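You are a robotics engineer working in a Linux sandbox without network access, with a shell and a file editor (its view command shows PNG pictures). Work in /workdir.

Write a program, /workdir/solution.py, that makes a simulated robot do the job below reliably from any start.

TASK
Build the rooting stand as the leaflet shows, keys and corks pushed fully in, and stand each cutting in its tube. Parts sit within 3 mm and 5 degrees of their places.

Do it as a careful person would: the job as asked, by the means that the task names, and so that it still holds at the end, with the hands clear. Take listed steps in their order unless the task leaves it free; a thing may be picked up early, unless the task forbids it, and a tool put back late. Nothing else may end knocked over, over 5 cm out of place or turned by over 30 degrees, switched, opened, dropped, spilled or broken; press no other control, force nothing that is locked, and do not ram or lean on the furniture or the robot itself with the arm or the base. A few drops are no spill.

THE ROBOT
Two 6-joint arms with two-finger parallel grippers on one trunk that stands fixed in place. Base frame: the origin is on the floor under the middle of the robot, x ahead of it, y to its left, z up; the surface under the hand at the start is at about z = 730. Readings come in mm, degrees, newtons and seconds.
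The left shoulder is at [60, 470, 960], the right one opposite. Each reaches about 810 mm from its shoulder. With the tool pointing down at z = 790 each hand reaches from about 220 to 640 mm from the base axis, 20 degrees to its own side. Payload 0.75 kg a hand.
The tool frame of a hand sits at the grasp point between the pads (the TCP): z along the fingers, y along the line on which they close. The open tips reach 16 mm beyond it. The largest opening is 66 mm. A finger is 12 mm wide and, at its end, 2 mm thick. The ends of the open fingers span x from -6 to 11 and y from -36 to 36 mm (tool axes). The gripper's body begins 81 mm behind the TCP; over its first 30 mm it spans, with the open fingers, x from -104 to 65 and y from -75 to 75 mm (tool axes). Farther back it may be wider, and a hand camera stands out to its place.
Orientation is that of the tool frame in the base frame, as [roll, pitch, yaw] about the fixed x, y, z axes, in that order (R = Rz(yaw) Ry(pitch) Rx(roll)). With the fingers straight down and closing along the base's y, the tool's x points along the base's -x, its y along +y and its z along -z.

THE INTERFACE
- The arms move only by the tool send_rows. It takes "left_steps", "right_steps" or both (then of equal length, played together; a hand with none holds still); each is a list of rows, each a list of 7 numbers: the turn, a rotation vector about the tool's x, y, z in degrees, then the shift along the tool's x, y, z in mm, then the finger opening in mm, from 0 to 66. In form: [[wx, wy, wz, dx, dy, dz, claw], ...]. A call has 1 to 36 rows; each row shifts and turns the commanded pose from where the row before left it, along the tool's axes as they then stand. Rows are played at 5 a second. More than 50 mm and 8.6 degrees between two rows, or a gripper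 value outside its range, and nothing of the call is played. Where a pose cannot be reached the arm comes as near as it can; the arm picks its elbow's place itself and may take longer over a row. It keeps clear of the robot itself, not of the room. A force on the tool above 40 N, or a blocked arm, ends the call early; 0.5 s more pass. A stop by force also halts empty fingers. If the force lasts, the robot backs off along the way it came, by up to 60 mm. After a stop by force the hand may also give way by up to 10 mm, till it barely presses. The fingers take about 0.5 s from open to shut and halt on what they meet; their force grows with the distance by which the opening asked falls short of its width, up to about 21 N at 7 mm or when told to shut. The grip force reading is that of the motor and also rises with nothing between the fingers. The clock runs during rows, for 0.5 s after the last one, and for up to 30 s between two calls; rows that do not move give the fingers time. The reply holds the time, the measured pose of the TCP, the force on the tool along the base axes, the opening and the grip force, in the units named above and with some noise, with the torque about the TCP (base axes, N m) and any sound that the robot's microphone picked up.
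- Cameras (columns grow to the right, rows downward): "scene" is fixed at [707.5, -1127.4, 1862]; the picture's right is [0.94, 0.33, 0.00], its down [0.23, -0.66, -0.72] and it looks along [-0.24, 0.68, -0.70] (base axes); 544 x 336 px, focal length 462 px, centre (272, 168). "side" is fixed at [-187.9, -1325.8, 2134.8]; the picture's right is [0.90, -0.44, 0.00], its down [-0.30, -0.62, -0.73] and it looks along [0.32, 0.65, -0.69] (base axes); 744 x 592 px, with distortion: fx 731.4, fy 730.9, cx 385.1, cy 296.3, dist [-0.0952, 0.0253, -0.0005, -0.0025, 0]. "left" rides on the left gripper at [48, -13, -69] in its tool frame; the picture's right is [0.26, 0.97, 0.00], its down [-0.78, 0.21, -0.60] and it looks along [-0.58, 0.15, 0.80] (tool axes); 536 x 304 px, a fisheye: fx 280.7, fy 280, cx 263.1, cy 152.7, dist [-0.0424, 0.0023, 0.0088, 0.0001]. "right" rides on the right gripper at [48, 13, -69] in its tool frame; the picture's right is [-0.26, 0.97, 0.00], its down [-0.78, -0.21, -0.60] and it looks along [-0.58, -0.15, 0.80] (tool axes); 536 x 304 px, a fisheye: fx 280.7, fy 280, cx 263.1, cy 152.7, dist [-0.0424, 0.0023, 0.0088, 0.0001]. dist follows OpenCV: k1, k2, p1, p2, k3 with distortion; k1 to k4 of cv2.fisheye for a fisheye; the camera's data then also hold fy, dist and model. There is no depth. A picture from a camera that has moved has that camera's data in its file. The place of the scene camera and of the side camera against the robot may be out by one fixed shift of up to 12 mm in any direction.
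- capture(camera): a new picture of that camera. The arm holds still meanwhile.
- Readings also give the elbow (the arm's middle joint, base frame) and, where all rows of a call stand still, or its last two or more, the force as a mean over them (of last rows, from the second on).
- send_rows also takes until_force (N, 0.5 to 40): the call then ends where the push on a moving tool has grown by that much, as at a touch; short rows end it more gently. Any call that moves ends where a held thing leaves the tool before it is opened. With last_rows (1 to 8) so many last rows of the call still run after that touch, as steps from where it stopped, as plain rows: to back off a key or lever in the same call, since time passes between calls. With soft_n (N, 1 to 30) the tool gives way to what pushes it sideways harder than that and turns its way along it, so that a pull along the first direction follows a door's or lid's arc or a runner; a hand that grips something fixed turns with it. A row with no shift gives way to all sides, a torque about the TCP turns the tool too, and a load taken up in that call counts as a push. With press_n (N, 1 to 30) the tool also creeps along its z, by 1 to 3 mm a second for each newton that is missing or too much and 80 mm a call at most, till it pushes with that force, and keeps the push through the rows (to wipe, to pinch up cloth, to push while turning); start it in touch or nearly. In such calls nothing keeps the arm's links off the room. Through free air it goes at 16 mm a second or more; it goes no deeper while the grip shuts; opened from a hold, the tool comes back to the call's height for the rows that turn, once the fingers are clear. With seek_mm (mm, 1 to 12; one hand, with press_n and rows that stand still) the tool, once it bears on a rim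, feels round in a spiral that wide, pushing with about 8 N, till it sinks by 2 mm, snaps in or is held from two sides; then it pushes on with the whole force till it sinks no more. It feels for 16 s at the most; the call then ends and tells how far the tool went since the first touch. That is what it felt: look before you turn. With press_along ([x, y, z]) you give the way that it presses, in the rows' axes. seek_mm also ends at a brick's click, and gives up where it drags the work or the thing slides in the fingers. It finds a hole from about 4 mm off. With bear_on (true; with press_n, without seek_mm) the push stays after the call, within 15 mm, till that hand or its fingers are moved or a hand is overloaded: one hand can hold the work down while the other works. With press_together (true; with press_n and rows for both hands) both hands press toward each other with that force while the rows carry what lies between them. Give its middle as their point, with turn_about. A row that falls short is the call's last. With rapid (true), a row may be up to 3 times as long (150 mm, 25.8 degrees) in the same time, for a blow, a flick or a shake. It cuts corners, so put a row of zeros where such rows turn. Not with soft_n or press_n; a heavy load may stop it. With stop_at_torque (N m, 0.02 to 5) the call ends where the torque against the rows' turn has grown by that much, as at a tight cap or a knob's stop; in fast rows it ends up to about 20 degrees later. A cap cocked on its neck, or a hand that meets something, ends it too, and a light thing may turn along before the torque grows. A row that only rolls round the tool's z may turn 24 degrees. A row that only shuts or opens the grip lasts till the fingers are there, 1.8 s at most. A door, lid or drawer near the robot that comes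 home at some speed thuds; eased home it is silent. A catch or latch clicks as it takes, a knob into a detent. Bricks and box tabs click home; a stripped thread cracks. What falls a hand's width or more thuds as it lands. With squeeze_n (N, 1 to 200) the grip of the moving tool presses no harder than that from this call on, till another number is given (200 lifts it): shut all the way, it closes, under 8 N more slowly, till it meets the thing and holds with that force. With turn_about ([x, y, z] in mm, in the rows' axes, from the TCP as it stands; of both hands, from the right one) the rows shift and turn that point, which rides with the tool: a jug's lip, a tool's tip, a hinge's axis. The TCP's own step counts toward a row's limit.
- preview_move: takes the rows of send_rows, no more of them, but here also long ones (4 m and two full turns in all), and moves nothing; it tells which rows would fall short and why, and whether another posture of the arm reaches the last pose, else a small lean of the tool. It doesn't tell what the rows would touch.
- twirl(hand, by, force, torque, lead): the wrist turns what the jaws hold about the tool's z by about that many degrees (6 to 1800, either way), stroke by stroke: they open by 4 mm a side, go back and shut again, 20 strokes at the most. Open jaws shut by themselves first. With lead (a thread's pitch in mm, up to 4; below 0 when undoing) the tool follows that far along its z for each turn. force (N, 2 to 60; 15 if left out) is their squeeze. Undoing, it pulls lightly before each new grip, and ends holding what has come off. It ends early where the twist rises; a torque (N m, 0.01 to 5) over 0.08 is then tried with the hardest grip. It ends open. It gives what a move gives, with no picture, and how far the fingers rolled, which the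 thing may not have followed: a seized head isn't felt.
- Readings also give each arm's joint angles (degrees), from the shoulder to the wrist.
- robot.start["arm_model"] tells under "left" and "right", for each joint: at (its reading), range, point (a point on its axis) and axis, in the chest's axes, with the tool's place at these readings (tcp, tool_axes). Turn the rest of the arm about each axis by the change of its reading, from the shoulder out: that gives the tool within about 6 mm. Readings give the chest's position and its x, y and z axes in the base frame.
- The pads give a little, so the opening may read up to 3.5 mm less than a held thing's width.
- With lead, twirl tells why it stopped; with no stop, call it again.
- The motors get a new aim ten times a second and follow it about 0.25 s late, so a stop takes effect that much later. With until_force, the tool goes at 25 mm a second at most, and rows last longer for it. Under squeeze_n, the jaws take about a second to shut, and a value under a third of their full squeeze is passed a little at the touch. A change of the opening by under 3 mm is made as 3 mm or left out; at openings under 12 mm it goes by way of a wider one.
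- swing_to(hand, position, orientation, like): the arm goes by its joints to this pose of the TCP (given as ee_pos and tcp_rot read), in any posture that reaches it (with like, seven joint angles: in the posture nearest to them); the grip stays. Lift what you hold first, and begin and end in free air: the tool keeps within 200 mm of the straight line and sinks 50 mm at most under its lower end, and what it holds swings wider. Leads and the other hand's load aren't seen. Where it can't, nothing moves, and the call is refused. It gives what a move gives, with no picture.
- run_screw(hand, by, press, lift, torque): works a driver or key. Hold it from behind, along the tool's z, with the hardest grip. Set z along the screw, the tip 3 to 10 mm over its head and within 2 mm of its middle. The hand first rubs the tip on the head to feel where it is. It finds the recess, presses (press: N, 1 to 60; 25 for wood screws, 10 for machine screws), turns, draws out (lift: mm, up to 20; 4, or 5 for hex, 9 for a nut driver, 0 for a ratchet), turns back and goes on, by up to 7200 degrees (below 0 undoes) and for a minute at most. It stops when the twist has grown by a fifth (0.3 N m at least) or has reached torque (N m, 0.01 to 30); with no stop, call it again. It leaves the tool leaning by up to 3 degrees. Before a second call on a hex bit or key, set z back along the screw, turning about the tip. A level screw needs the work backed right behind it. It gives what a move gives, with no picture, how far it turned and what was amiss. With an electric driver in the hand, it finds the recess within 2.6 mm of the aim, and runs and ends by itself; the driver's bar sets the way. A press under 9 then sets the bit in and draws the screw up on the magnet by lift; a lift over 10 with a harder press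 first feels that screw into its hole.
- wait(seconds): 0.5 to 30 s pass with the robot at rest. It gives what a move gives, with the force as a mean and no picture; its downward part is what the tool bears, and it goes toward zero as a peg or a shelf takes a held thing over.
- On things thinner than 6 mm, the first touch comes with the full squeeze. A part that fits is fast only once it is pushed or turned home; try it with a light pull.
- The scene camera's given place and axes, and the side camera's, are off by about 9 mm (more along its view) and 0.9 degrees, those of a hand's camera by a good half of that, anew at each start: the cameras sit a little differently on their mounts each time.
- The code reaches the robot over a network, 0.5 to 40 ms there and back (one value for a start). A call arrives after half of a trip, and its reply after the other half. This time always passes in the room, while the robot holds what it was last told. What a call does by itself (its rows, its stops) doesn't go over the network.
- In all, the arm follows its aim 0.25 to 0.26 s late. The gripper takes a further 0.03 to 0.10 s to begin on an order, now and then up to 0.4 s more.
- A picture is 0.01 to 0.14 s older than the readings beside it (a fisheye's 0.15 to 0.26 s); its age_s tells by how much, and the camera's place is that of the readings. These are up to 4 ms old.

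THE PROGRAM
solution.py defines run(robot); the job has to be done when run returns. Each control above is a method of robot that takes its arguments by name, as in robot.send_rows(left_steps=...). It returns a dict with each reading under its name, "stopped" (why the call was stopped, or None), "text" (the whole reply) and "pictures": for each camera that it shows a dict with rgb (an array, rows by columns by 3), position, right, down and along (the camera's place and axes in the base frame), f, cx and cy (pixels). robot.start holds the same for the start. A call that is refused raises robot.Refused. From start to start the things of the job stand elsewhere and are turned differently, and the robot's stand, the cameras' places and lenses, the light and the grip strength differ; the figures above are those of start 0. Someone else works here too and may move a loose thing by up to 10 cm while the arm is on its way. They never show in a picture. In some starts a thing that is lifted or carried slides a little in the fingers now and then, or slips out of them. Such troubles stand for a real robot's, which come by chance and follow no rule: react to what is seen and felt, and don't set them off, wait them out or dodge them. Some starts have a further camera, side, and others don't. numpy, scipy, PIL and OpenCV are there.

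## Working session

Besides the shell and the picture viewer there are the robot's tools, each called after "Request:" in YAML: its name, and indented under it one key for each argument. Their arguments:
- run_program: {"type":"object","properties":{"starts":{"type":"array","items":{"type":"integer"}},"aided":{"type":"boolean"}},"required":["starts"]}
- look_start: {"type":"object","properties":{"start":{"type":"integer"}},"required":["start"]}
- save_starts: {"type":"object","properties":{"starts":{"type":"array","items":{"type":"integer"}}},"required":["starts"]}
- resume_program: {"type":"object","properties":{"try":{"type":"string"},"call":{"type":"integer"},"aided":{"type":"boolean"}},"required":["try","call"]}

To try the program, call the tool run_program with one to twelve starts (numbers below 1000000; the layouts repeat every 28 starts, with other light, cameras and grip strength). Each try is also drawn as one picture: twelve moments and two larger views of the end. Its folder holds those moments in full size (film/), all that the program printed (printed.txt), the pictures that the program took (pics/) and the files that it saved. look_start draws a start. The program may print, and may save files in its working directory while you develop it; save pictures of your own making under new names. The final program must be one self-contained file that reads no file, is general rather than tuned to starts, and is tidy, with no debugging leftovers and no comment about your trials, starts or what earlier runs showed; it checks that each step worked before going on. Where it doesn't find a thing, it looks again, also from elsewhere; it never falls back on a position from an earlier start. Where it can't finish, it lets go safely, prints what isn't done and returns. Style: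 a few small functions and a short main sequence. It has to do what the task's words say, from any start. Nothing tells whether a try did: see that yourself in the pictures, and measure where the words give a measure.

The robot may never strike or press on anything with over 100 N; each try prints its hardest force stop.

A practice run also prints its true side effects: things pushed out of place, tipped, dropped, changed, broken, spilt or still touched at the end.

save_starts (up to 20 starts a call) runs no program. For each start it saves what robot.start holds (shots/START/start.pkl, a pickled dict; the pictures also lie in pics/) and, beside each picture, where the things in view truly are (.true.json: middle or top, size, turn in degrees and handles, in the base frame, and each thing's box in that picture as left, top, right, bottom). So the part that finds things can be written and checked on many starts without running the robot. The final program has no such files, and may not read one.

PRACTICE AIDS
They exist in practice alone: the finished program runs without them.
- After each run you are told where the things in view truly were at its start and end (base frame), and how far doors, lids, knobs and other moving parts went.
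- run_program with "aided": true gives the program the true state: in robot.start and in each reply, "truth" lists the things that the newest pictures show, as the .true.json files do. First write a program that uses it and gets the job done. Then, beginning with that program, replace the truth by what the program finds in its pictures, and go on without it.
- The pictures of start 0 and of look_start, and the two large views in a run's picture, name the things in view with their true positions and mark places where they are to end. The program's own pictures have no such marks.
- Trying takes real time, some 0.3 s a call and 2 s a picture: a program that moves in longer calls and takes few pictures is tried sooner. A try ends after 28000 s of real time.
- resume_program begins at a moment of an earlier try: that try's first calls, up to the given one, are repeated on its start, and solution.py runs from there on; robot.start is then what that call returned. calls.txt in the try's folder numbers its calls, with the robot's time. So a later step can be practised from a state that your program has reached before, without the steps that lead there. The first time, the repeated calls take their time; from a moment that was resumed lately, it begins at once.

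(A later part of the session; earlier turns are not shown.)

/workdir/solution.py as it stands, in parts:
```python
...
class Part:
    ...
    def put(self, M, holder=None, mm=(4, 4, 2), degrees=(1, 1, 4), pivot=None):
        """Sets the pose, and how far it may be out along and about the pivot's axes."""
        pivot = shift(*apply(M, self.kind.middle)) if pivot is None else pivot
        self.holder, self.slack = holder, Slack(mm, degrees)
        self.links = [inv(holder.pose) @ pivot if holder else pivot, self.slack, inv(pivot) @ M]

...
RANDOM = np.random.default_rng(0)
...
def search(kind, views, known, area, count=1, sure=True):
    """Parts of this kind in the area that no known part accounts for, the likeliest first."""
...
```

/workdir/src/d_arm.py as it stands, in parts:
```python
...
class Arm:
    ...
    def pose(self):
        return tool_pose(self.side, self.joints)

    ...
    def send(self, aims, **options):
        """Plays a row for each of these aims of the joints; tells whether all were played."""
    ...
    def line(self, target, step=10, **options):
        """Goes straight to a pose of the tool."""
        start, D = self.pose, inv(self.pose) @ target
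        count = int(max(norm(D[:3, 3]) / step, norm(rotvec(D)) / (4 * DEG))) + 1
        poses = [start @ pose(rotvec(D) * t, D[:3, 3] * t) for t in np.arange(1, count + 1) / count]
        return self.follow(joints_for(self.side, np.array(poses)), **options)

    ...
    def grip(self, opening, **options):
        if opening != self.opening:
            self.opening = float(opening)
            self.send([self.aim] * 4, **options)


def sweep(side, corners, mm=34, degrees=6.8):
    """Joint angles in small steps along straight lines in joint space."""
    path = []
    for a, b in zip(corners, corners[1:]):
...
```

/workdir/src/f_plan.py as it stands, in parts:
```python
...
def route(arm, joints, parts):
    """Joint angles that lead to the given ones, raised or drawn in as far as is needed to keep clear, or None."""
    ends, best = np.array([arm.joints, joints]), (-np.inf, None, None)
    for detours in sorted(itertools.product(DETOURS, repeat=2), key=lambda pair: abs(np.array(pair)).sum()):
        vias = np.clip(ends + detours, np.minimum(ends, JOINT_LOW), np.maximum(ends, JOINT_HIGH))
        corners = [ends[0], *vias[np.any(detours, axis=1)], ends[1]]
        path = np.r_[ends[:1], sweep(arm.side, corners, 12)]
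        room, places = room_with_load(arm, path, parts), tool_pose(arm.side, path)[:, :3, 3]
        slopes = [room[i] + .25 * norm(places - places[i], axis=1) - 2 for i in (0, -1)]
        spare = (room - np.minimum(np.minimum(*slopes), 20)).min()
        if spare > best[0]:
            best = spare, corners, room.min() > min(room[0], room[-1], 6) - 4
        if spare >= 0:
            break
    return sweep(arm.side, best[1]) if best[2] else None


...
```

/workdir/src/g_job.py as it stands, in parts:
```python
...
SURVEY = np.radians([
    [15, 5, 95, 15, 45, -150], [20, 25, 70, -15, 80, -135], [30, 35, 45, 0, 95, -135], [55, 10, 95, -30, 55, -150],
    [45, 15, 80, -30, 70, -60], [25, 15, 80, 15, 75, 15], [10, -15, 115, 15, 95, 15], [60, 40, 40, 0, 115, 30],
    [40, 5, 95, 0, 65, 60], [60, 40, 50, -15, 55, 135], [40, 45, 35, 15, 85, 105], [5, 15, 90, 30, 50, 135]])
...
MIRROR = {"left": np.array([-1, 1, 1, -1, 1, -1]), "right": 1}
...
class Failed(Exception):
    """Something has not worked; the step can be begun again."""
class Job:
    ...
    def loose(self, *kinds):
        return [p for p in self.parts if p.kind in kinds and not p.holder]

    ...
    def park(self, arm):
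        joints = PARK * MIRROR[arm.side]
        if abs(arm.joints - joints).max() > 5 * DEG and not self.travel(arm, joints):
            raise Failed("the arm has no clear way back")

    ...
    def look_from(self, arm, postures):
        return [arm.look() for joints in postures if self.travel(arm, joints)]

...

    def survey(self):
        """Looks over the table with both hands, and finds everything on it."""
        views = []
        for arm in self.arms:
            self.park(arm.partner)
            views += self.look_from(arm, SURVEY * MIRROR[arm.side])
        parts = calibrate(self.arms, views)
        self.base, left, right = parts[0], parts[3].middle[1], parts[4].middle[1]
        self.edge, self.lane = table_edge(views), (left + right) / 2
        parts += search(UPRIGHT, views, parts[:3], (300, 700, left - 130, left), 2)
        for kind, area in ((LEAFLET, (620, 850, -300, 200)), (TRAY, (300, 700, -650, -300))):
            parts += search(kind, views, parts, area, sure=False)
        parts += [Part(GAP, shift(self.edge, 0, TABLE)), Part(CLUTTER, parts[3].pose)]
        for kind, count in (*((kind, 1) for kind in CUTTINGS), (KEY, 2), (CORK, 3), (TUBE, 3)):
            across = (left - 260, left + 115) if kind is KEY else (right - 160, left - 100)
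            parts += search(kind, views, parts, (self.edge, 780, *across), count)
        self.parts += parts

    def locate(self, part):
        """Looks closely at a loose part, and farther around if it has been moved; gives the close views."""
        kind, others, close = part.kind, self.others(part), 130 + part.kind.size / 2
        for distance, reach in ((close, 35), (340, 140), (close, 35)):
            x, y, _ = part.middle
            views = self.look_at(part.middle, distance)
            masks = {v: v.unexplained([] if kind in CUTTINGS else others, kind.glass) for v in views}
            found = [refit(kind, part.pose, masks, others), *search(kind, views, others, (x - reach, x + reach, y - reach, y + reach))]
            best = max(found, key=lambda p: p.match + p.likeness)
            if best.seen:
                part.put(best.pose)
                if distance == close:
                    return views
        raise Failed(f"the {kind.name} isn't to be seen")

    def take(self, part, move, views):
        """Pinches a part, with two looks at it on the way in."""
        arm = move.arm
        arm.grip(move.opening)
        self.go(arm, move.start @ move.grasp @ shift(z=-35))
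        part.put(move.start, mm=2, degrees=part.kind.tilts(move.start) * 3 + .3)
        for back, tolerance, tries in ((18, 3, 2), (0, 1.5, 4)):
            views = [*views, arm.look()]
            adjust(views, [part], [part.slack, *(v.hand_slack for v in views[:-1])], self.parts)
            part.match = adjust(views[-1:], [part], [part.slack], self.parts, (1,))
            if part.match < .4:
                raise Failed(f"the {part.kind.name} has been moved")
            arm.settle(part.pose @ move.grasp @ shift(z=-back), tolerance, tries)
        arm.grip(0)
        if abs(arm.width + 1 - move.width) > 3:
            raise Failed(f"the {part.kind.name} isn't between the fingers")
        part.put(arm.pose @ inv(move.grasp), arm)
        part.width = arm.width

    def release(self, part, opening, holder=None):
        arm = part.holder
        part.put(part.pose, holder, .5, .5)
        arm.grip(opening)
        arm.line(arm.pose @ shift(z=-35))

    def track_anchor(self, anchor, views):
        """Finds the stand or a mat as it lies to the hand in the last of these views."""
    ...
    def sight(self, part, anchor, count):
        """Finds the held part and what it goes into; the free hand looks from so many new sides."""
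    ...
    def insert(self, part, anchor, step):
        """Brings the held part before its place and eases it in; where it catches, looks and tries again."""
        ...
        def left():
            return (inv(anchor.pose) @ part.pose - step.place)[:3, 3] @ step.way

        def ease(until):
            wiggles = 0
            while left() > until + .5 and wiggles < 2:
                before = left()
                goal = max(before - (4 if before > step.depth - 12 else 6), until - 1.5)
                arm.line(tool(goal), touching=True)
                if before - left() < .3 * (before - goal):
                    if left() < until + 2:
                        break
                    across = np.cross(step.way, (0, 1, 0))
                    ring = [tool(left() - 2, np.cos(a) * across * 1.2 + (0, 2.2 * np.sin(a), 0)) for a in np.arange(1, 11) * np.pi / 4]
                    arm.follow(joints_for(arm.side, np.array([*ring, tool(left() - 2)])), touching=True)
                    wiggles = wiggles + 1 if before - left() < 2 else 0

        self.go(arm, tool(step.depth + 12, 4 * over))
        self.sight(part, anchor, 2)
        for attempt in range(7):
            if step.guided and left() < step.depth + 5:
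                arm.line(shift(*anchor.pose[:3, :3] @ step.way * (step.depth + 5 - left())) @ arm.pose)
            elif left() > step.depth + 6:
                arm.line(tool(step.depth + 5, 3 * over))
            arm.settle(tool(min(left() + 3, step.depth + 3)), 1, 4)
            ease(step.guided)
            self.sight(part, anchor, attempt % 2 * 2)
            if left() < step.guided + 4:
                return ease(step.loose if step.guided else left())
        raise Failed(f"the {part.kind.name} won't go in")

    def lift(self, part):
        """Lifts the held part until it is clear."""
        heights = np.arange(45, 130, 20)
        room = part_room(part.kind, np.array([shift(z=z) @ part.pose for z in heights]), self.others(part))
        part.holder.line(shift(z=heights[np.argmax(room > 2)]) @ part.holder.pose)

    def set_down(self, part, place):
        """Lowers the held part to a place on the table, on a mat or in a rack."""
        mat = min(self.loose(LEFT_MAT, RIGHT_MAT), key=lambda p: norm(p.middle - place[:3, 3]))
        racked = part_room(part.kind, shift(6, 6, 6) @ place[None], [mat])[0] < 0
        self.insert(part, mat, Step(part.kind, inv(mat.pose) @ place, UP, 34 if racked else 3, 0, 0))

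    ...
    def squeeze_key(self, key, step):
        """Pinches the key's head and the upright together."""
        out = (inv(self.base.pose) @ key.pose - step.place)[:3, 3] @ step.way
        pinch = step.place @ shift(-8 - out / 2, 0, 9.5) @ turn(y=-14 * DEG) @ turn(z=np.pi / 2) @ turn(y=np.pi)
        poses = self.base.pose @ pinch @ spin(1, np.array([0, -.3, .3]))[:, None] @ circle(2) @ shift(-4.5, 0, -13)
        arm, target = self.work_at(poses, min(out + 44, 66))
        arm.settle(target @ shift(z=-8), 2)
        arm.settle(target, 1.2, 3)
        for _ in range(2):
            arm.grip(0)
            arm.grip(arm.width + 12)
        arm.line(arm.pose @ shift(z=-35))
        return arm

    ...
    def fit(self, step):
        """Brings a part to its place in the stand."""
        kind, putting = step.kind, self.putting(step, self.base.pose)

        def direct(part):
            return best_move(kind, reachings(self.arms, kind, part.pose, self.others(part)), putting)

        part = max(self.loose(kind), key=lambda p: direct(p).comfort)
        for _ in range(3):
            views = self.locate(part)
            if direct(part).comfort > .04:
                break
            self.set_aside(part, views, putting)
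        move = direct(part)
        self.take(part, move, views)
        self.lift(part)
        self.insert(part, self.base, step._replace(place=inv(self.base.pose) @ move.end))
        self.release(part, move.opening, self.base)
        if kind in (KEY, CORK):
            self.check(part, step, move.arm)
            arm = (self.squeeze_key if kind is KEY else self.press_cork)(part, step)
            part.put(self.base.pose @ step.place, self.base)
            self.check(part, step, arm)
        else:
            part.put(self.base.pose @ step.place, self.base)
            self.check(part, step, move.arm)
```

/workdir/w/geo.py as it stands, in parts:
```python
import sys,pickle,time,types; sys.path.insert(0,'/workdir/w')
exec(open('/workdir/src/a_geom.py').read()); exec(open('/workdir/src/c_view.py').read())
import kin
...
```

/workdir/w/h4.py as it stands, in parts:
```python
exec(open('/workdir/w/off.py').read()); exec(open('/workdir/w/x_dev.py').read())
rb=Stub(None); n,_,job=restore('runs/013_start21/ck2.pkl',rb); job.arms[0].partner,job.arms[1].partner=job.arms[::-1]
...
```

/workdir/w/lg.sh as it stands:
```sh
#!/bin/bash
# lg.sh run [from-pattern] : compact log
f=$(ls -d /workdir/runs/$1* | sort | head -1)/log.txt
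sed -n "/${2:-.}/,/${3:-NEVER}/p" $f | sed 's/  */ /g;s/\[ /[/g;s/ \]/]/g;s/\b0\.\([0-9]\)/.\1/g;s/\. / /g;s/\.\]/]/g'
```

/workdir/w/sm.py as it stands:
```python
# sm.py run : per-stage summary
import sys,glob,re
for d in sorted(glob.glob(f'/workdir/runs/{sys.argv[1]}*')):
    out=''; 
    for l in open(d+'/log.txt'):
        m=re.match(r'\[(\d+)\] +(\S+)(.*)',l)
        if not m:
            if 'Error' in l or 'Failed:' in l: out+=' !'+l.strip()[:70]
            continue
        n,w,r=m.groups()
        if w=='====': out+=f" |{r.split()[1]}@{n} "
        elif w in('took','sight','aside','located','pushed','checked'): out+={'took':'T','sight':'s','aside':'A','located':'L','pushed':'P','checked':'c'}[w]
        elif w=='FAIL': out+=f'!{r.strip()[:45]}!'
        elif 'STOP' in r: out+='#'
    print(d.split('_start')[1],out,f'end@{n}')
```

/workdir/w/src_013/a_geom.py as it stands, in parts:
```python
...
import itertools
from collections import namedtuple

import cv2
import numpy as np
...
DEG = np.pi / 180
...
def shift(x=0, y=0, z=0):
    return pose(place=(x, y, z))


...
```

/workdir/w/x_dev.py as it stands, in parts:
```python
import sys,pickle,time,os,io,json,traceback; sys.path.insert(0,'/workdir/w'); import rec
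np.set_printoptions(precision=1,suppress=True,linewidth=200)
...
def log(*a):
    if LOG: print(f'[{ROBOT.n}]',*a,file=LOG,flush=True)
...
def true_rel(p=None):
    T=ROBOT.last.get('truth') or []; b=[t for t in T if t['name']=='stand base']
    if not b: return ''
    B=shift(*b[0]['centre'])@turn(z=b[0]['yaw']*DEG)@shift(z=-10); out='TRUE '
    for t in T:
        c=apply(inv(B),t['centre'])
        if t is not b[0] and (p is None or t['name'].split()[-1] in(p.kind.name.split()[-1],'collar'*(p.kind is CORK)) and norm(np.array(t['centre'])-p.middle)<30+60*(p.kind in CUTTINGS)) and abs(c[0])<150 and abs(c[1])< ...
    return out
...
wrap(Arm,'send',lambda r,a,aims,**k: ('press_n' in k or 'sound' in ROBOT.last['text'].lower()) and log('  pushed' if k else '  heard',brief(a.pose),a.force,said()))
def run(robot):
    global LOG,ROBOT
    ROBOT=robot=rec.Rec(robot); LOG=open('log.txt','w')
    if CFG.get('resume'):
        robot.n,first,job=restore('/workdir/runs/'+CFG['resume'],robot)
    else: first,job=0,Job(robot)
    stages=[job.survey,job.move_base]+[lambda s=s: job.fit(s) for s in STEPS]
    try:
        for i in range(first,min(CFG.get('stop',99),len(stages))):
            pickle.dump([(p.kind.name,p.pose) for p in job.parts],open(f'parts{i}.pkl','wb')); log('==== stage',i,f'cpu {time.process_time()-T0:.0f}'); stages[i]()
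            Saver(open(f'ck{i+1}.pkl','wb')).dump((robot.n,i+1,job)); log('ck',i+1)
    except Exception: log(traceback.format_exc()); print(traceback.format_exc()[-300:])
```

```bash
cd /workdir; cat > w/sub.py <<'E'
def sub(f,a,b,n=1):
    p=f if '/' in f else f'/workdir/src/{f}'; s=open(p).read(); assert s.count(a)>=1,(f,a); open(p,'w').write(s.replace(a,b) if n==0 else s.replace(a,b,n))
def between(f,a,b,new):
    p=f if '/' in f else f'/workdir/src/{f}'; s=open(p).read(); i=s.index(a); j=s.index(b,i) if b else len(s); open(p,'w').write(s[:i]+new+s[j:])
E
python3 - <<'E'
import sys; sys.path.insert(0,'/workdir/w'); from sub import *
g='g_job.py'
sub('a_geom.py',"from collections import namedtuple\n","from collections import namedtuple\nfrom contextlib import suppress\n")
sub('f_plan.py',"room.min() > min(room[0], room[-1], 6) - 4","room.min() > min(room[0], 3) - 4")
between(g,"    def survey(self):","        parts = calibrate",'''    def look_around(self, variation=0):
        views = []
        for arm in self.arms:
            self.park(arm.partner)
            arm.grip(66)
            views += self.look_from(arm, SURVEY * MIRROR[arm.side] + RANDOM.uniform(-1, 1, SURVEY.shape) * variation * DEG)
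        return views

    def survey(self):
        """Looks over the table with both hands, and finds everything on it."""
        views = self.look_around()
''')
sub(g,'''        raise Failed(f"the {kind.name} isn't to be seen")''','''        if part is not self.base:
            self.parts.remove(part)
        raise Failed(f"the {kind.name} isn't to be seen")''')
sub(g,'''            raise Failed(f"the {part.kind.name} isn't between the fingers")
        part.put(arm.pose @ inv(move.grasp), arm)
        part.width = arm.width
''','''            arm.open_and_leave(move.opening)
            raise Failed(f"the {part.kind.name} isn't between the fingers")
        part.put(arm.pose @ inv(move.grasp), arm)
        part.width, part.origin = arm.width, part.pose
''')
sub(g,'''        arm.grip(opening)
        arm.line(arm.pose @ shift(z=-35))

    def track''','''        arm.open_and_leave(opening)

    def track''')
sub('d_arm.py','''            self.send([self.aim] * 4, **options)
''','''            self.send([self.aim] * 4, **options)

    def open_and_leave(self, opening):
        self.grip(opening)
        self.line(self.pose @ shift(z=-35))
''')
sub(g,'''        for _ in range(2):
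            arm.grip(0)
            arm.grip(arm.width + 12)
        arm.line(arm.pose @ shift(z=-35))
''','''        arm.grip(0)
        arm.grip(arm.width + 12)
        arm.grip(0)
        arm.open_and_leave(arm.width + 12)
''')
sub(g,'''        def ease(until):''','''        def back_off(out):
            arm.line(shift(*anchor.pose[:3, :3] @ step.way * (out - left())) @ arm.pose)

        def ease(until):''')
sub(g,"arm.line(shift(*anchor.pose[:3, :3] @ step.way * (step.depth + 5 - left())) @ arm.pose)","back_off(step.depth + 5)")
sub(g,'''        raise Failed(f"the {part.kind.name} won't go in")''','''        back_off(step.depth + 12)
        raise Failed(f"the {part.kind.name} won't go in")''')
sub(g,'''        part = max(self.loose(kind), key''','''        if not self.loose(kind):
            self.parts += search(kind, self.look_around(5), self.parts, (self.edge, 780, -500, 480))
        if not self.loose(kind):
            raise Failed(f"no {kind.name} is to be found")
        part = max(self.loose(kind), key''')
open('/workdir/src/g_job.py','a').write('''
    def put_back(self):
        """Puts whatever a hand holds down where it was taken from."""
        for part in [p for p in self.parts if p.holder in self.arms]:
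            with suppress(Failed):
                self.lift(part)
                self.set_down(part, part.origin)
            if part.holder:
                self.release(part, min(part.width + 12, 66))

    def attempt(self, action, *arguments):
        """Does one step of the job, and begins it again where it fails."""
        for tries_left in range(3, -1, -1):
            try:
                return action(*arguments)
            except Failed as trouble:
                print(f"Trouble: {trouble}.")
                self.put_back()
                if not tries_left:
                    raise
''')
sub('/workdir/w/x_dev.py',"stages[i]()\n","job.attempt(stages[i])\n")
sub('/workdir/w/x_dev.py',"def run(robot):","_init=Failed.__init__\nFailed.__init__=lambda s,m: (_init(s,m),log('FAIL',m))[0]\ndef run(robot):")
sub('/workdir/w/x_dev.py',"print(traceback.format_exc()[-300:])","print(traceback.format_exc()[-100:])\n    for a in job.arms:\n        with suppress(Failed): job.park(a)\n    log('end',true_rel())")
E
python3 w/build.py w/x_dev.py && python3 -c "
import solution" && python3 -m pyflakes solution.py 2>/dev/null | head
```

```text
(no output)
```

Request:
run_program:
  starts: [26,1,11,21,5,20]
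  aided: true

```text
start 26: the program ran to its end; ended at 1266 s after 667 calls; force stops 0; side effects: none; picture: runs/014_start26/film.png
truly, at the start (base frame, mm): stand base middle [475.0, 77.0, 740.0], turned -6.0 degrees; stand upright middle [468.0, 202.0, 794.0], turned -90.0 degrees; tenon key middle [378.0, 177.0, 749.0], turned -160.0 degrees; stand upright middle [556.0, 202.0, 794.0], turned -90.0 degrees; tenon key middle [274.0, 205.0, 749.0], turned 163.0 degrees; wide rail middle [470.0, 354.0, 743.0], turned 0.0 degrees; narrow rail middle [470.0, 274.0, 743.0], turned 0.0 degrees; rooting tube middle [339.0, -83.0, 780.0], turned 60.0 degrees; green cutting middle [437.0, -269.0, 830.0], turned -30.0 degrees; rooting tube middle [258.0, -217.0, 780.0], turned -118.0 degrees; purple cutting middle [538.0, -265.0, 832.0], turned -30.0 degrees; rooting tube middle [421.0, -194.0, 788.0], turned 11.0 degrees; red cutting middle [338.0, -267.0, 829.0], turned -30.0 degrees; cork collar middle [552.0, -163.0, 748.0], turned -129.0 degrees; cork collar middle [263.0, -266.0, 740.0], turned 3.0 degrees; cork collar middle [369.0, -194.0, 748.0], turned 4.0 degrees
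truly, at the end (base frame, mm): stand base middle [346.0, 20.0, 740.0], turned 29.0 degrees; stand upright middle [429.0, 67.0, 787.0], turned -151.0 degrees; tenon key middle [256.0, -30.0, 827.0], turned 29.0 degrees; stand upright middle [263.0, -26.0, 787.0], turned -151.0 degrees; tenon key middle [431.0, 68.0, 827.0], turned -154.0 degrees; wide rail middle [347.0, 21.0, 777.0], turned -151.0 degrees; narrow rail middle [346.0, 21.0, 811.0], turned 29.0 degrees; rooting tube middle [346.0, 21.0, 786.0], turned -93.0 degrees; green cutting middle [437.0, -269.0, 830.0], turned -30.0 degrees; rooting tube middle [301.0, -4.0, 786.0], turned 119.0 degrees; purple cutting middle [538.0, -265.0, 832.0], turned -30.0 degrees; rooting tube middle [392.0, 46.0, 786.0], turned 119.0 degrees; red cutting middle [338.0, -267.0, 829.0], turned -30.0 degrees; cork collar middle [552.0, -163.0, 748.0], turned -129.0 degrees; cork collar middle [263.0, -266.0, 740.0], turned 3.0 degrees; cork collar middle [369.0, -194.0, 748.0], turned 4.0 degrees
Trouble: the base has been moved.
Trouble: the cork isn't to be seen.
Trouble: the cork isn't to be seen.
Trouble: the cork isn't to be seen.
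Trouble: the cork isn't to be seen.

    raise Failed(f"the {kind.name} isn't to be seen")
<run_path>.Failed: the cork isn't to be seen

start 1: the program ran to its end; ended at 1201 s after 647 calls; force stops 0; side effects: none; picture: runs/014_start1/film.png
truly, at the start (base frame, mm): stand base middle [453.0, -23.0, 740.0], turned 179.0 degrees; stand upright middle [465.0, 149.0, 794.0], turned -91.0 degrees; tenon key middle [339.0, 171.0, 749.0], turned 166.0 degrees; stand upright middle [553.0, 148.0, 794.0], turned -91.0 degrees; tenon key middle [338.0, 118.0, 749.0], turned -66.0 degrees; wide rail middle [412.0, 302.0, 743.0], turned -5.0 degrees; narrow rail middle [468.0, 221.0, 743.0], turned -1.0 degrees; rooting tube middle [388.0, -246.0, 788.0], turned -32.0 degrees; green cutting middle [437.0, -319.0, 830.0], turned -30.0 degrees; rooting tube middle [278.0, -387.0, 778.0], turned -125.0 degrees; purple cutting middle [538.0, -315.0, 832.0], turned -30.0 degrees; rooting tube middle [599.0, -236.0, 788.0], turned -54.0 degrees; red cutting middle [338.0, -317.0, 829.0], turned -30.0 degrees; cork collar middle [318.0, -236.0, 748.0], turned 113.0 degrees; cork collar middle [578.0, -171.0, 748.0], turned 60.0 degrees; cork collar middle [365.0, -134.0, 740.0], turned -167.0 degrees
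truly, at the end (base frame, mm): stand base middle [349.0, 22.0, 740.0], turned -149.0 degrees; stand upright middle [430.0, 71.0, 787.0], turned -149.0 degrees; tenon key middle [432.0, 71.0, 827.0], turned -148.0 degrees; stand upright middle [267.0, -26.0, 787.0], turned -149.0 degrees; tenon key middle [264.0, -28.0, 827.0], turned 30.0 degrees; wide rail middle [349.0, 22.0, 777.0], turned 31.0 degrees; narrow rail middle [348.0, 22.0, 811.0], turned 31.0 degrees; rooting tube middle [394.0, 48.0, 786.0], turned 114.0 degrees; green cutting middle [437.0, -319.0, 830.0], turned -30.0 degrees; rooting tube middle [304.0, -5.0, 786.0], turned 20.0 degrees; purple cutting middle [538.0, -315.0, 832.0], turned -30.0 degrees; rooting tube middle [349.0, 22.0, 786.0], turned 46.0 degrees; red cutting middle [338.0, -317.0, 829.0], turned -30.0 degrees; cork collar middle [318.0, -236.0, 748.0], turned 113.0 degrees; cork collar middle [578.0, -171.0, 748.0], turned 60.0 degrees; cork collar middle [365.0, -134.0, 740.0], turned -167.0 degrees
Trouble: the narrow rail has been moved.
Trouble: the cork isn't to be seen.
Trouble: the cork isn't to be seen.
Trouble: the cork isn't to be seen.
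Trouble: the cork isn't to be seen.

    raise Failed(f"the {kind.name} isn't to be seen")
<run_path>.Failed: the cork isn't to be seen

start 11: the program ran to its end; ended at 1693 s after 950 calls; force stops 0; side effects: none; picture: runs/014_start11/film.png
truly, at the start (base frame, mm): stand base middle [493.0, 26.0, 740.0], turned -2.0 degrees; stand upright middle [514.0, 146.0, 794.0], turned -89.0 degrees; tenon key middle [375.0, 208.0, 749.0], turned 81.0 degrees; stand upright middle [602.0, 147.0, 794.0], turned -89.0 degrees; tenon key middle [318.0, 107.0, 747.0], turned 23.0 degrees; wide rail middle [513.0, 298.0, 743.0], turned 1.0 degrees; narrow rail middle [515.0, 218.0, 743.0], turned 1.0 degrees; rooting tube middle [622.0, -211.0, 788.0], turned -66.0 degrees; green cutting middle [499.0, -327.0, 830.0], turned -29.0 degrees; rooting tube middle [623.0, -160.0, 788.0], turned 152.0 degrees; purple cutting middle [600.0, -321.0, 832.0], turned -29.0 degrees; rooting tube middle [342.0, -223.0, 788.0], turned -175.0 degrees; red cutting middle [399.0, -327.0, 829.0], turned -29.0 degrees; cork collar middle [324.0, -324.0, 742.0], turned -67.0 degrees; cork collar middle [332.0, -132.0, 740.0], turned -137.0 degrees; cork collar middle [470.0, -235.0, 748.0], turned 11.0 degrees
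truly, at the end (base frame, mm): stand base middle [384.0, 13.0, 740.0], turned 30.0 degrees; stand upright middle [466.0, 60.0, 787.0], turned 30.0 degrees; tenon key middle [297.0, -37.0, 827.0], turned 33.0 degrees; stand upright middle [301.0, -34.0, 787.0], turned -150.0 degrees; tenon key middle [468.0, 61.0, 827.0], turned -151.0 degrees; wide rail middle [384.0, 13.0, 777.0], turned -150.0 degrees; narrow rail middle [384.0, 13.0, 811.0], turned 30.0 degrees; rooting tube middle [384.0, 13.0, 786.0], turned -36.0 degrees; green cutting middle [428.0, 39.0, 827.0], turned -79.0 degrees; rooting tube middle [340.0, -12.0, 786.0], turned 135.0 degrees; purple cutting middle [384.0, 14.0, 828.0], turned 0.0 degrees; rooting tube middle [429.0, 39.0, 786.0], turned 88.0 degrees; red cutting middle [338.0, -12.0, 826.0], turned -89.0 degrees; cork collar middle [384.0, 13.0, 837.0], turned 94.0 degrees; cork collar middle [429.0, 39.0, 837.0], turned 146.0 degrees; cork collar middle [339.0, -12.0, 837.0], turned 137.0 degrees

start 21: the program ran to its end; ended at 659 s after 353 calls; force stops 0; side effects: none; picture: runs/014_start21/film.png
truly, at the start (base frame, mm): stand base middle [492.0, 43.0, 740.0], turned 15.0 degrees; stand upright middle [468.0, 202.0, 794.0], turned -90.0 degrees; tenon key middle [373.0, 195.0, 749.0], turned -47.0 degrees; stand upright middle [556.0, 202.0, 794.0], turned -90.0 degrees; tenon key middle [288.0, 169.0, 749.0], turned -119.0 degrees; wide rail middle [470.0, 354.0, 743.0], turned 0.0 degrees; narrow rail middle [470.0, 274.0, 743.0], turned 0.0 degrees; rooting tube middle [274.0, -84.0, 780.0], turned -13.0 degrees; green cutting middle [437.0, -269.0, 830.0], turned -30.0 degrees; rooting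 tube middle [573.0, -117.0, 788.0], turned -3.0 degrees; purple cutting middle [538.0, -265.0, 832.0], turned -30.0 degrees; rooting tube middle [306.0, -129.0, 788.0], turned -105.0 degrees; red cutting middle [342.0, -270.0, 829.0], turned -30.0 degrees; cork collar middle [373.0, -218.0, 748.0], turned 175.0 degrees; cork collar middle [547.0, -184.0, 748.0], turned 11.0 degrees; cork collar middle [622.0, -188.0, 740.0], turned 38.0 degrees
truly, at the end (base frame, mm): stand base middle [349.0, 18.0, 740.0], turned 30.0 degrees; stand upright middle [431.0, 66.0, 787.0], turned -150.0 degrees; tenon key middle [264.0, -30.0, 827.0], turned 30.0 degrees; stand upright middle [266.0, -29.0, 787.0], turned -150.0 degrees; tenon key middle [442.0, 71.0, 827.0], turned -152.0 degrees; wide rail middle [348.0, 19.0, 777.0], turned 30.0 degrees; narrow rail middle [348.0, 18.0, 811.0], turned -150.0 degrees; rooting tube middle [274.0, -84.0, 780.0], turned -13.0 degrees; green cutting middle [437.0, -269.0, 830.0], turned -30.0 degrees; rooting tube middle [573.0, -117.0, 788.0], turned -3.0 degrees; purple cutting middle [538.0, -265.0, 832.0], turned -30.0 degrees; rooting tube middle [306.0, -129.0, 788.0], turned -105.0 degrees; red cutting middle [342.0, -270.0, 829.0], turned -30.0 degrees; cork collar middle [373.0, -218.0, 748.0], turned 175.0 degrees; cork collar middle [547.0, -184.0, 748.0], turned 11.0 degrees; cork collar middle [622.0, -188.0, 740.0], turned 38.0 degrees
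Trouble: the arm has no clear way back.
Trouble: the arm has no clear way back.
Trouble: the arm has no clear way back.
Trouble: the arm has no clear way back.

    raise Failed("the arm has no clear way back")
<run_path>.Failed: the arm has no clear way back

start 5: the program ran to its end; ended at 688 s after 387 calls; force stops 0; side effects: none; picture: runs/014_start5/film.png
truly, at the start (base frame, mm): stand base middle [498.0, -8.0, 740.0], turned 13.0 degrees; stand upright middle [513.0, 141.0, 794.0], turned -90.0 degrees; tenon key middle [399.0, 126.0, 749.0], turned -57.0 degrees; stand upright middle [601.0, 142.0, 794.0], turned -90.0 degrees; tenon key middle [317.0, 208.0, 749.0], turned -159.0 degrees; wide rail middle [515.0, 293.0, 743.0], turned 0.0 degrees; narrow rail middle [515.0, 213.0, 743.0], turned 0.0 degrees; rooting tube middle [575.0, -245.0, 788.0], turned -47.0 degrees; green cutting middle [487.0, -319.0, 830.0], turned -30.0 degrees; rooting tube middle [330.0, -282.0, 788.0], turned -57.0 degrees; purple cutting middle [588.0, -315.0, 832.0], turned -30.0 degrees; rooting tube middle [611.0, -175.0, 788.0], turned 153.0 degrees; red cutting middle [387.0, -317.0, 829.0], turned -30.0 degrees; cork collar middle [364.0, -131.0, 740.0], turned -32.0 degrees; cork collar middle [335.0, -334.0, 748.0], turned 9.0 degrees; cork collar middle [443.0, -260.0, 748.0], turned 15.0 degrees
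truly, at the end (base frame, mm): stand base middle [386.0, 16.0, 740.0], turned 30.0 degrees; stand upright middle [468.0, 63.0, 787.0], turned 30.0 degrees; tenon key middle [478.0, 69.0, 827.0], turned -147.0 degrees; stand upright middle [303.0, -31.0, 787.0], turned -150.0 degrees; tenon key middle [302.0, -32.0, 827.0], turned 30.0 degrees; wide rail middle [385.0, 16.0, 778.0], turned -150.0 degrees; narrow rail middle [385.0, 16.0, 811.0], turned 30.0 degrees; rooting tube middle [575.0, -245.0, 788.0], turned -47.0 degrees; green cutting middle [487.0, -319.0, 830.0], turned -30.0 degrees; rooting tube middle [330.0, -282.0, 788.0], turned -57.0 degrees; purple cutting middle [588.0, -315.0, 832.0], turned -30.0 degrees; rooting tube middle [611.0, -175.0, 788.0], turned 153.0 degrees; red cutting middle [387.0, -317.0, 829.0], turned -30.0 degrees; cork collar middle [364.0, -131.0, 740.0], turned -32.0 degrees; cork collar middle [335.0, -334.0, 748.0], turned 9.0 degrees; cork collar middle [443.0, -260.0, 748.0], turned 15.0 degrees
Trouble: the base has been moved.
Trouble: the arm has no clear way back.
Trouble: the arm has no clear way back.
Trouble: the arm has no clear way back.
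Trouble: the arm has no clear way back.

    raise Failed("the arm has no clear way back")
<run_path>.Failed: the arm has no clear way back

start 20: the program ran to its end; ended at 1158 s after 588 calls; force stops 0; side effects: none; picture: runs/014_start20/film.png
truly, at the start (base frame, mm): stand base middle [475.0, 143.0, 740.0], turned -16.0 degrees; stand upright middle [448.0, 312.0, 794.0], turned -90.0 degrees; tenon key middle [379.0, 321.0, 749.0], turned -33.0 degrees; stand upright middle [536.0, 311.0, 794.0], turned -90.0 degrees; tenon key middle [289.0, 401.0, 749.0], turned 99.0 degrees; wide rail middle [452.0, 464.0, 743.0], turned 0.0 degrees; narrow rail middle [451.0, 384.0, 743.0], turned 0.0 degrees; rooting tube middle [353.0, -92.0, 788.0], turned -105.0 degrees; green cutting middle [437.0, -169.0, 830.0], turned -30.0 degrees; rooting tube middle [356.0, 17.0, 780.0], turned -118.0 degrees; purple cutting middle [538.0, -165.0, 832.0], turned -30.0 degrees; rooting tube middle [497.0, -89.0, 788.0], turned 117.0 degrees; red cutting middle [337.0, -167.0, 829.0], turned -30.0 degrees; cork collar middle [262.0, -42.0, 740.0], turned -83.0 degrees; cork collar middle [262.0, -182.0, 740.0], turned 169.0 degrees; cork collar middle [428.0, -77.0, 748.0], turned 167.0 degrees
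truly, at the end (base frame, mm): stand base middle [347.0, 115.0, 740.0], turned 30.0 degrees; stand upright middle [265.0, 68.0, 787.0], turned -150.0 degrees; tenon key middle [263.0, 67.0, 827.0], turned 30.0 degrees; stand upright middle [429.0, 164.0, 787.0], turned 30.0 degrees; tenon key middle [430.0, 164.0, 827.0], turned -150.0 degrees; wide rail middle [347.0, 116.0, 777.0], turned 30.0 degrees; narrow rail middle [347.0, 116.0, 811.0], turned 30.0 degrees; rooting tube middle [348.0, 116.0, 786.0], turned 113.0 degrees; green cutting middle [437.0, -169.0, 830.0], turned -30.0 degrees; rooting tube middle [392.0, 142.0, 786.0], turned 127.0 degrees; purple cutting middle [538.0, -165.0, 832.0], turned -30.0 degrees; rooting tube middle [303.0, 90.0, 786.0], turned 165.0 degrees; red cutting middle [337.0, -167.0, 829.0], turned -30.0 degrees; cork collar middle [262.0, -42.0, 740.0], turned -83.0 degrees; cork collar middle [262.0, -182.0, 740.0], turned 169.0 degrees; cork collar middle [428.0, -77.0, 748.0], turned 167.0 degrees
Trouble: the cork has been moved.
Trouble: the cork has been moved.
Trouble: the cork has been moved.
Trouble: the cork isn't to be seen.

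    raise Failed(f"the {kind.name} isn't to be seen")
<run_path>.Failed: the cork isn't to be seen
```

```bash
cd /workdir
python3 w/sm.py 014; w/lg.sh 014_start11 "stage 11" "NEVER" | grep -v "line\|  go\| go " | cut -c1-190
```

```text
1  |0@0  |1@50 LTL |2@77 LTssc |3@117 LTssc |4@157 LTssc |5@204 L!the narrow rail has been moved!LTssc |6@254 LTsscc |7@307 LTsscc |8@367 LTssc |9@422 LTssc |10@476 LTssc |11@522 !the cork isn't to be seen!!the cork isn't to be seen!!the cork isn't to be seen!!the cork isn't to be seen! !<run_path>.Failed: the cork isn't to be seen end@647
11  |0@0  |1@50 LTL |2@76 LTsssc |3@128 LTssc |4@168 LTssc |5@211 LTssc |6@253 LTsscc |7@312 LTsscc |8@372 LTssc |9@422 LTssc |10@480 LTssc |11@531 LTsssscPc |12@615 LTsscPc |13@686 LTsscPc |14@741 LTssc |15@798 LTssc |16@849 LTsssssc end@950
20  |0@0  |1@50 LTL |2@77 LTssc |3@125 LTssc |4@163 LTssc |5@210 LTssc |6@252 LTsscc |7@316 LTsscc |8@374 LTssc |9@425 LTssc |10@477 LTssc |11@524 L!the cork has been moved!L!the cork has been moved!L!the cork has been moved!!the cork isn't to be seen! !<run_path>.Failed: the cork isn't to be seen end@588
21  |0@0  |1@50 LTL |2@76 LTssc |3@114 LTssc |4@152 LTsssc |5@214 LTssc |6@258 LTsscc |7@309 LTssc!the arm has no clear way back!!the arm has no clear way back!!the arm has no clear way back!!the arm has no clear way back! !<run_path>.Failed: the arm has no clear way back end@353
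26  |0@0  |1@50 L!the base has been moved!LTL |2@88 LTssc |3@130 LTssc |4@181 LTssc |5@226 LTssc |6@267 LTsscc |7@324 LTsscc |8@383 LTssc |9@435 LTssc |10@485 LTssc |11@542 !the cork isn't to be seen!!the cork isn't to be seen!!the cork isn't to be seen!!the cork isn't to be seen! !<run_path>.Failed: the cork isn't to be seen end@667
5  |0@0  |1@50 L!the base has been moved!LTL |2@85 LTssc |3@126 LTssc |4@169 LTssc |5@214 LTssc |6@263 LTssscc |7@345 LTssc!the arm has no clear way back!!the arm has no clear way back!!the arm has no clear way back!!the arm has no clear way back! !<run_path>.Failed: the arm has no clear way back end@387
[531] ==== stage 11 cpu 104
[533] grip 66 65.9 
[539] search cork ['(332,-131,-1)t0h147 .60+.72']
[539] located cork (332,-131,-1)t0h147
[540] grip 48.8 48.8 
[546] grip 0 27.4 
[546] took cork m0.54 comfort .77 w28.8 lean 20 (335,-129,-1)t0h148
[548] grip 66 65.9 
[553] sight [50.6 -.3 120.4] z[1.5 1] h44.9 m0.58 hand [-1.3 .5 21] base (383,15,-1)t1h30 .73 TRUE llar[52 1 130]t0 
[561] grip 66 65.9 
[563] sight [52.9 2.9 106.9] z[1.5 1.4] h45.2 m0.59 hand [-2.4 -.1 21.2] base (383,15,-1)t0h30 .71 TRUE llar[55 3 117]t2 
[573] grip 66 65.9 
[578] sight [54.6 1.1 107.2] z[-.2 1] h44.9 m0.60 hand [-2.5 .2 21] base (382,15,-1)t0h30 .73 TRUE llar[56 1 117]t4 
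[586] grip 66 65.9 
[588] sight [52.3 -.3 98.5] z[.8 1.1] h45.0 m0.60 hand [-2.7 .2 20.3] base (383,15,-1)t0h30 .76 TRUE llar[54 -0 108]t5 
[594] grip 48.8 49.2 
[595] grip 66 65.9 
[598] checked 3.8 [52.4 -.6 97.8] z[.2 .6] h45.2 m0.64 base .71 TRUE llar[53 0 108]t0 
[599] grip 17 17.0 
[609] pushed (428,41,132)t176h-75 [4.7 -5.5 27.6] 
[612] grip 66 65.9 
[615] checked 2.4 [52.3 -.3 96.4] z[-.5 -1] h0.0 m0.61 base .71 TRUE llar[53 0 107]t0 
[615] ck 12
[615] ==== stage 12 cpu 119
[616] grip 66 65.9 
[622] search cork []
[623] grip 66 65.9 
[629] search cork ['(336,-324,7)t63h157 .68+.65']
[629] grip 66 65.9 
[635] search cork ['(335,-323,7)t61h-162 .58+.79']
[635] located cork (335,-323,7)t61h-162
[636] grip 48.8 48.8 
[645] grip 0 27.8 
[645] took cork m0.56 comfort .30 w28.8 lean 40 (335,-323,6)t60h-137
[648] grip 66 65.9 
[653] sight [-3 -.6 122.4] z[7.3 -3.9] h-30.2 m0.61 hand [-7.4 .5 12.5] base (381,15,-0)t1h30 .71 TRUE llar[-1 -0 131]t5 
[658] grip 66 65.9 
[660] sight [.8 1.5 99] z[2.9 -1.1] h-29.9 m0.50 hand [-8.3 .8 12.5] base (381,15,-1)t1h30 .69 TRUE llar[2 2 108]t5 
[665] grip 48.8 48.8 
[666] grip 66 65.9 
[669] checked 4.1 [.3 .4 98.1] z[1.7 -.9] h-29.7 m0.63 base .70 TRUE llar[2 1 108]t1 
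[670] grip 17 17.0 
[680] pushed (384,11,132)t177h0 [4.7 -5.1 26.9] 
[683] grip 66 65.9 
[686] checked 2.6 [.6 -.3 96.6] z[-1.7 -1.3] h-.3 m0.56 base .73 TRUE llar[1 -0 107]t0 
[686] ck 13
[686] ==== stage 13 cpu 136
[687] grip 66 65.9 
[693] search cork []
[693] located cork (471,-231,9)t0h56
[694] grip 48.8 48.8 
[703] grip 0 27.4 
[703] took cork m0.61 comfort .39 w28.8 lean 10 (470,-231,8)t0h-94
[706] grip 66 65.9 
[711] sight [-55.6 .9 121.7] z[5.5 .6] h-.3 m0.57 hand [.1 .3 20.9] base (382,15,-1)t0h30 .71 TRUE llar[-53 0 131]t2 
[718] grip 66 65.9 
[720] sight [-51.4 2.3 99.1] z[1.5 .3] h-.1 m0.61 hand [-.7 .1 21.1] base (383,16,-0)t0h30 .69 TRUE llar[-48 2 109]t4 
[725] grip 48.8 48.5 
[726] grip 66 65.9 
[729] checked 3.9 [-52.8 .1 97.9] z[2.4 -.7] h-.1 m0.63 base .67 TRUE llar[-51 0 108]t0 
[730] grip 17 17.4 
[736] pushed (340,-4,133)t177h15 [.4 .1 27.5] 
[738] grip 66 65.9 
[741] checked 2.5 [-52.4 -.6 96.5] z[.4 1.7] h0.0 m0.63 base .73 TRUE llar[-51 1 107]t0 
[741] ck 14
[741] ==== stage 14 cpu 147
[743] grip 66 65.5 
[749] search green cutting ['(504,-321,13)t1h-27 .72+.35']
[749] located green cutting (504,-321,13)t1h-27
[750] grip 25.6 25.5 
[758] grip 0 5.2 
[758] took green cutting m0.73 comfort .30 w5.6 lean 30 (505,-323,15)t1h154
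[760] grip 66 65.9 
[765] sight [48.3 6.8 121.7] z[.2 -1.1] h61.0 m0.78 hand [-52.6 2.6 107.8] base (383,16,-0)t1h30 .73 TRUE ting[49 6 206]t1 
[776] grip 66 65.9 
[778] sight [55.8 .3 100.9] z[-.7 -.2] h59.7 m0.75 hand [-51.2 4.1 108.5] base (383,16,-0)t0h30 .73 TRUE ting[53 0 185]t1 
[794] grip 25.6 25.9 
[795] grip 66 65.9 
[798] checked 1.0 [52.8 -.2 8.4] z[-.4 -.2] h60.0 m0.71 base .70 TRUE ting[51 -1 97]t0 
[798] ck 15
[798] ==== stage 15 cpu 153
[800] grip 66 65.9 
[806] search purple cutting ['(604,-318,10)t2h-31 .66+.32']
[806] located purple cutting (605,-318,10)t2h-24
[807] grip 25.6 25.9 
[817] grip 0 4.4 
[817] took purple cutting m0.43 comfort .39 w5.6 lean 20 (606,-318,9)t2h155
[820] grip 66 65.9 
[825] sight [-4.8 2.2 123.2] z[2.4 1.6] h-118.9 m0.74 hand [-39.4 1.2 119.3] base (383,16,-1)t0h30 .73 TRUE ting[0 7 219]t3 
[832] grip 66 65.9 
[834] sight [-1.2 1.3 100.1] z[.4 -0] h-119.7 m0.71 hand [-39.7 .8 119.5] base (383,16,-1)t1h30 .72 TRUE ting[1 3 196]t0 
[845] grip 25.6 25.5 
[846] grip 66 65.9 
[849] checked 3.7 [-3.8 -1.4 6] z[2.2 .3] h59.7 m0.75 base .73 TRUE ting[51 -1 97]t0 ting[1 -0 98]t4 
[849] ck 16
[849] ==== stage 16 cpu 160
[851] grip 66 65.5 
[857] search red cutting ['(403,-325,12)t2h-30 .75+.41']
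[857] located red cutting (403,-325,12)t2h-30
[858] grip 25.6 25.5 
[869] grip 0 5.5 
[869] took red cutting m0.73 comfort .44 w5.6 lean 10 (406,-324,15)t2h150
[871] grip 66 65.9 
[877] sight [-62.4 3.8 116.2] z[2.9 -1.1] h61.0 m0.63 hand [27 1.1 127.3] base (383,16,-1)t0h30 .71 TRUE ting[-60 6 206]t6 
[885] grip 66 65.9 
[887] sight [-50.4 .5 115.9] z[.3 -.6] h60.3 m0.63 hand [26.7 2 124] base (383,17,-0)t0h30 .71 TRUE ting[-52 4 203]t3 
[896] grip 66 65.9 
[902] sight [-50.5 .2 116] z[.1 -.2] h59.7 m0.59 hand [27.1 2.4 124.1] base (383,16,-1)t1h30 .71 TRUE ting[-53 4 203]t3 
[911] grip 66 65.9 
[913] sight [-50.8 9.1 122.3] z[.7 -1.3] h60.1 m0.53 hand [18.3 6.1 119.5] base (383,17,-1)t1h30 .71 TRUE ting[-54 5 203]t2 
[926] grip 66 65.9 
[931] sight [-56.5 -4.7 100.6] z[2.1 .8] h59.9 m0.66 hand [21.4 7.2 110.7] base (383,16,-0)t1h30 .66 TRUE ting[-57 -5 174]t2 
[943] grip 25.6 25.2 
[944] grip 66 65.9 
[947] checked 4.2 [-53.7 -1.9 5.6] z[1.1 1.6] h59.9 m0.68 base .71 TRUE ting[0 1 98]t4 ting[-52 1 96]t3 
[947] ck 17
[950] end TRUE ight[95 -0 57]t0 key[-100 0 97]t0 ight[-95 1 57]t0 key[97 -0 97]t0 rail[0 0 47]t0 rail[0 0 81]t0 tube[0 0 56]t0 ting[51 1 97]t0 tube[-51 0 56]t0 ting[0 1 98]t4 tube[52 0 56]t0
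```

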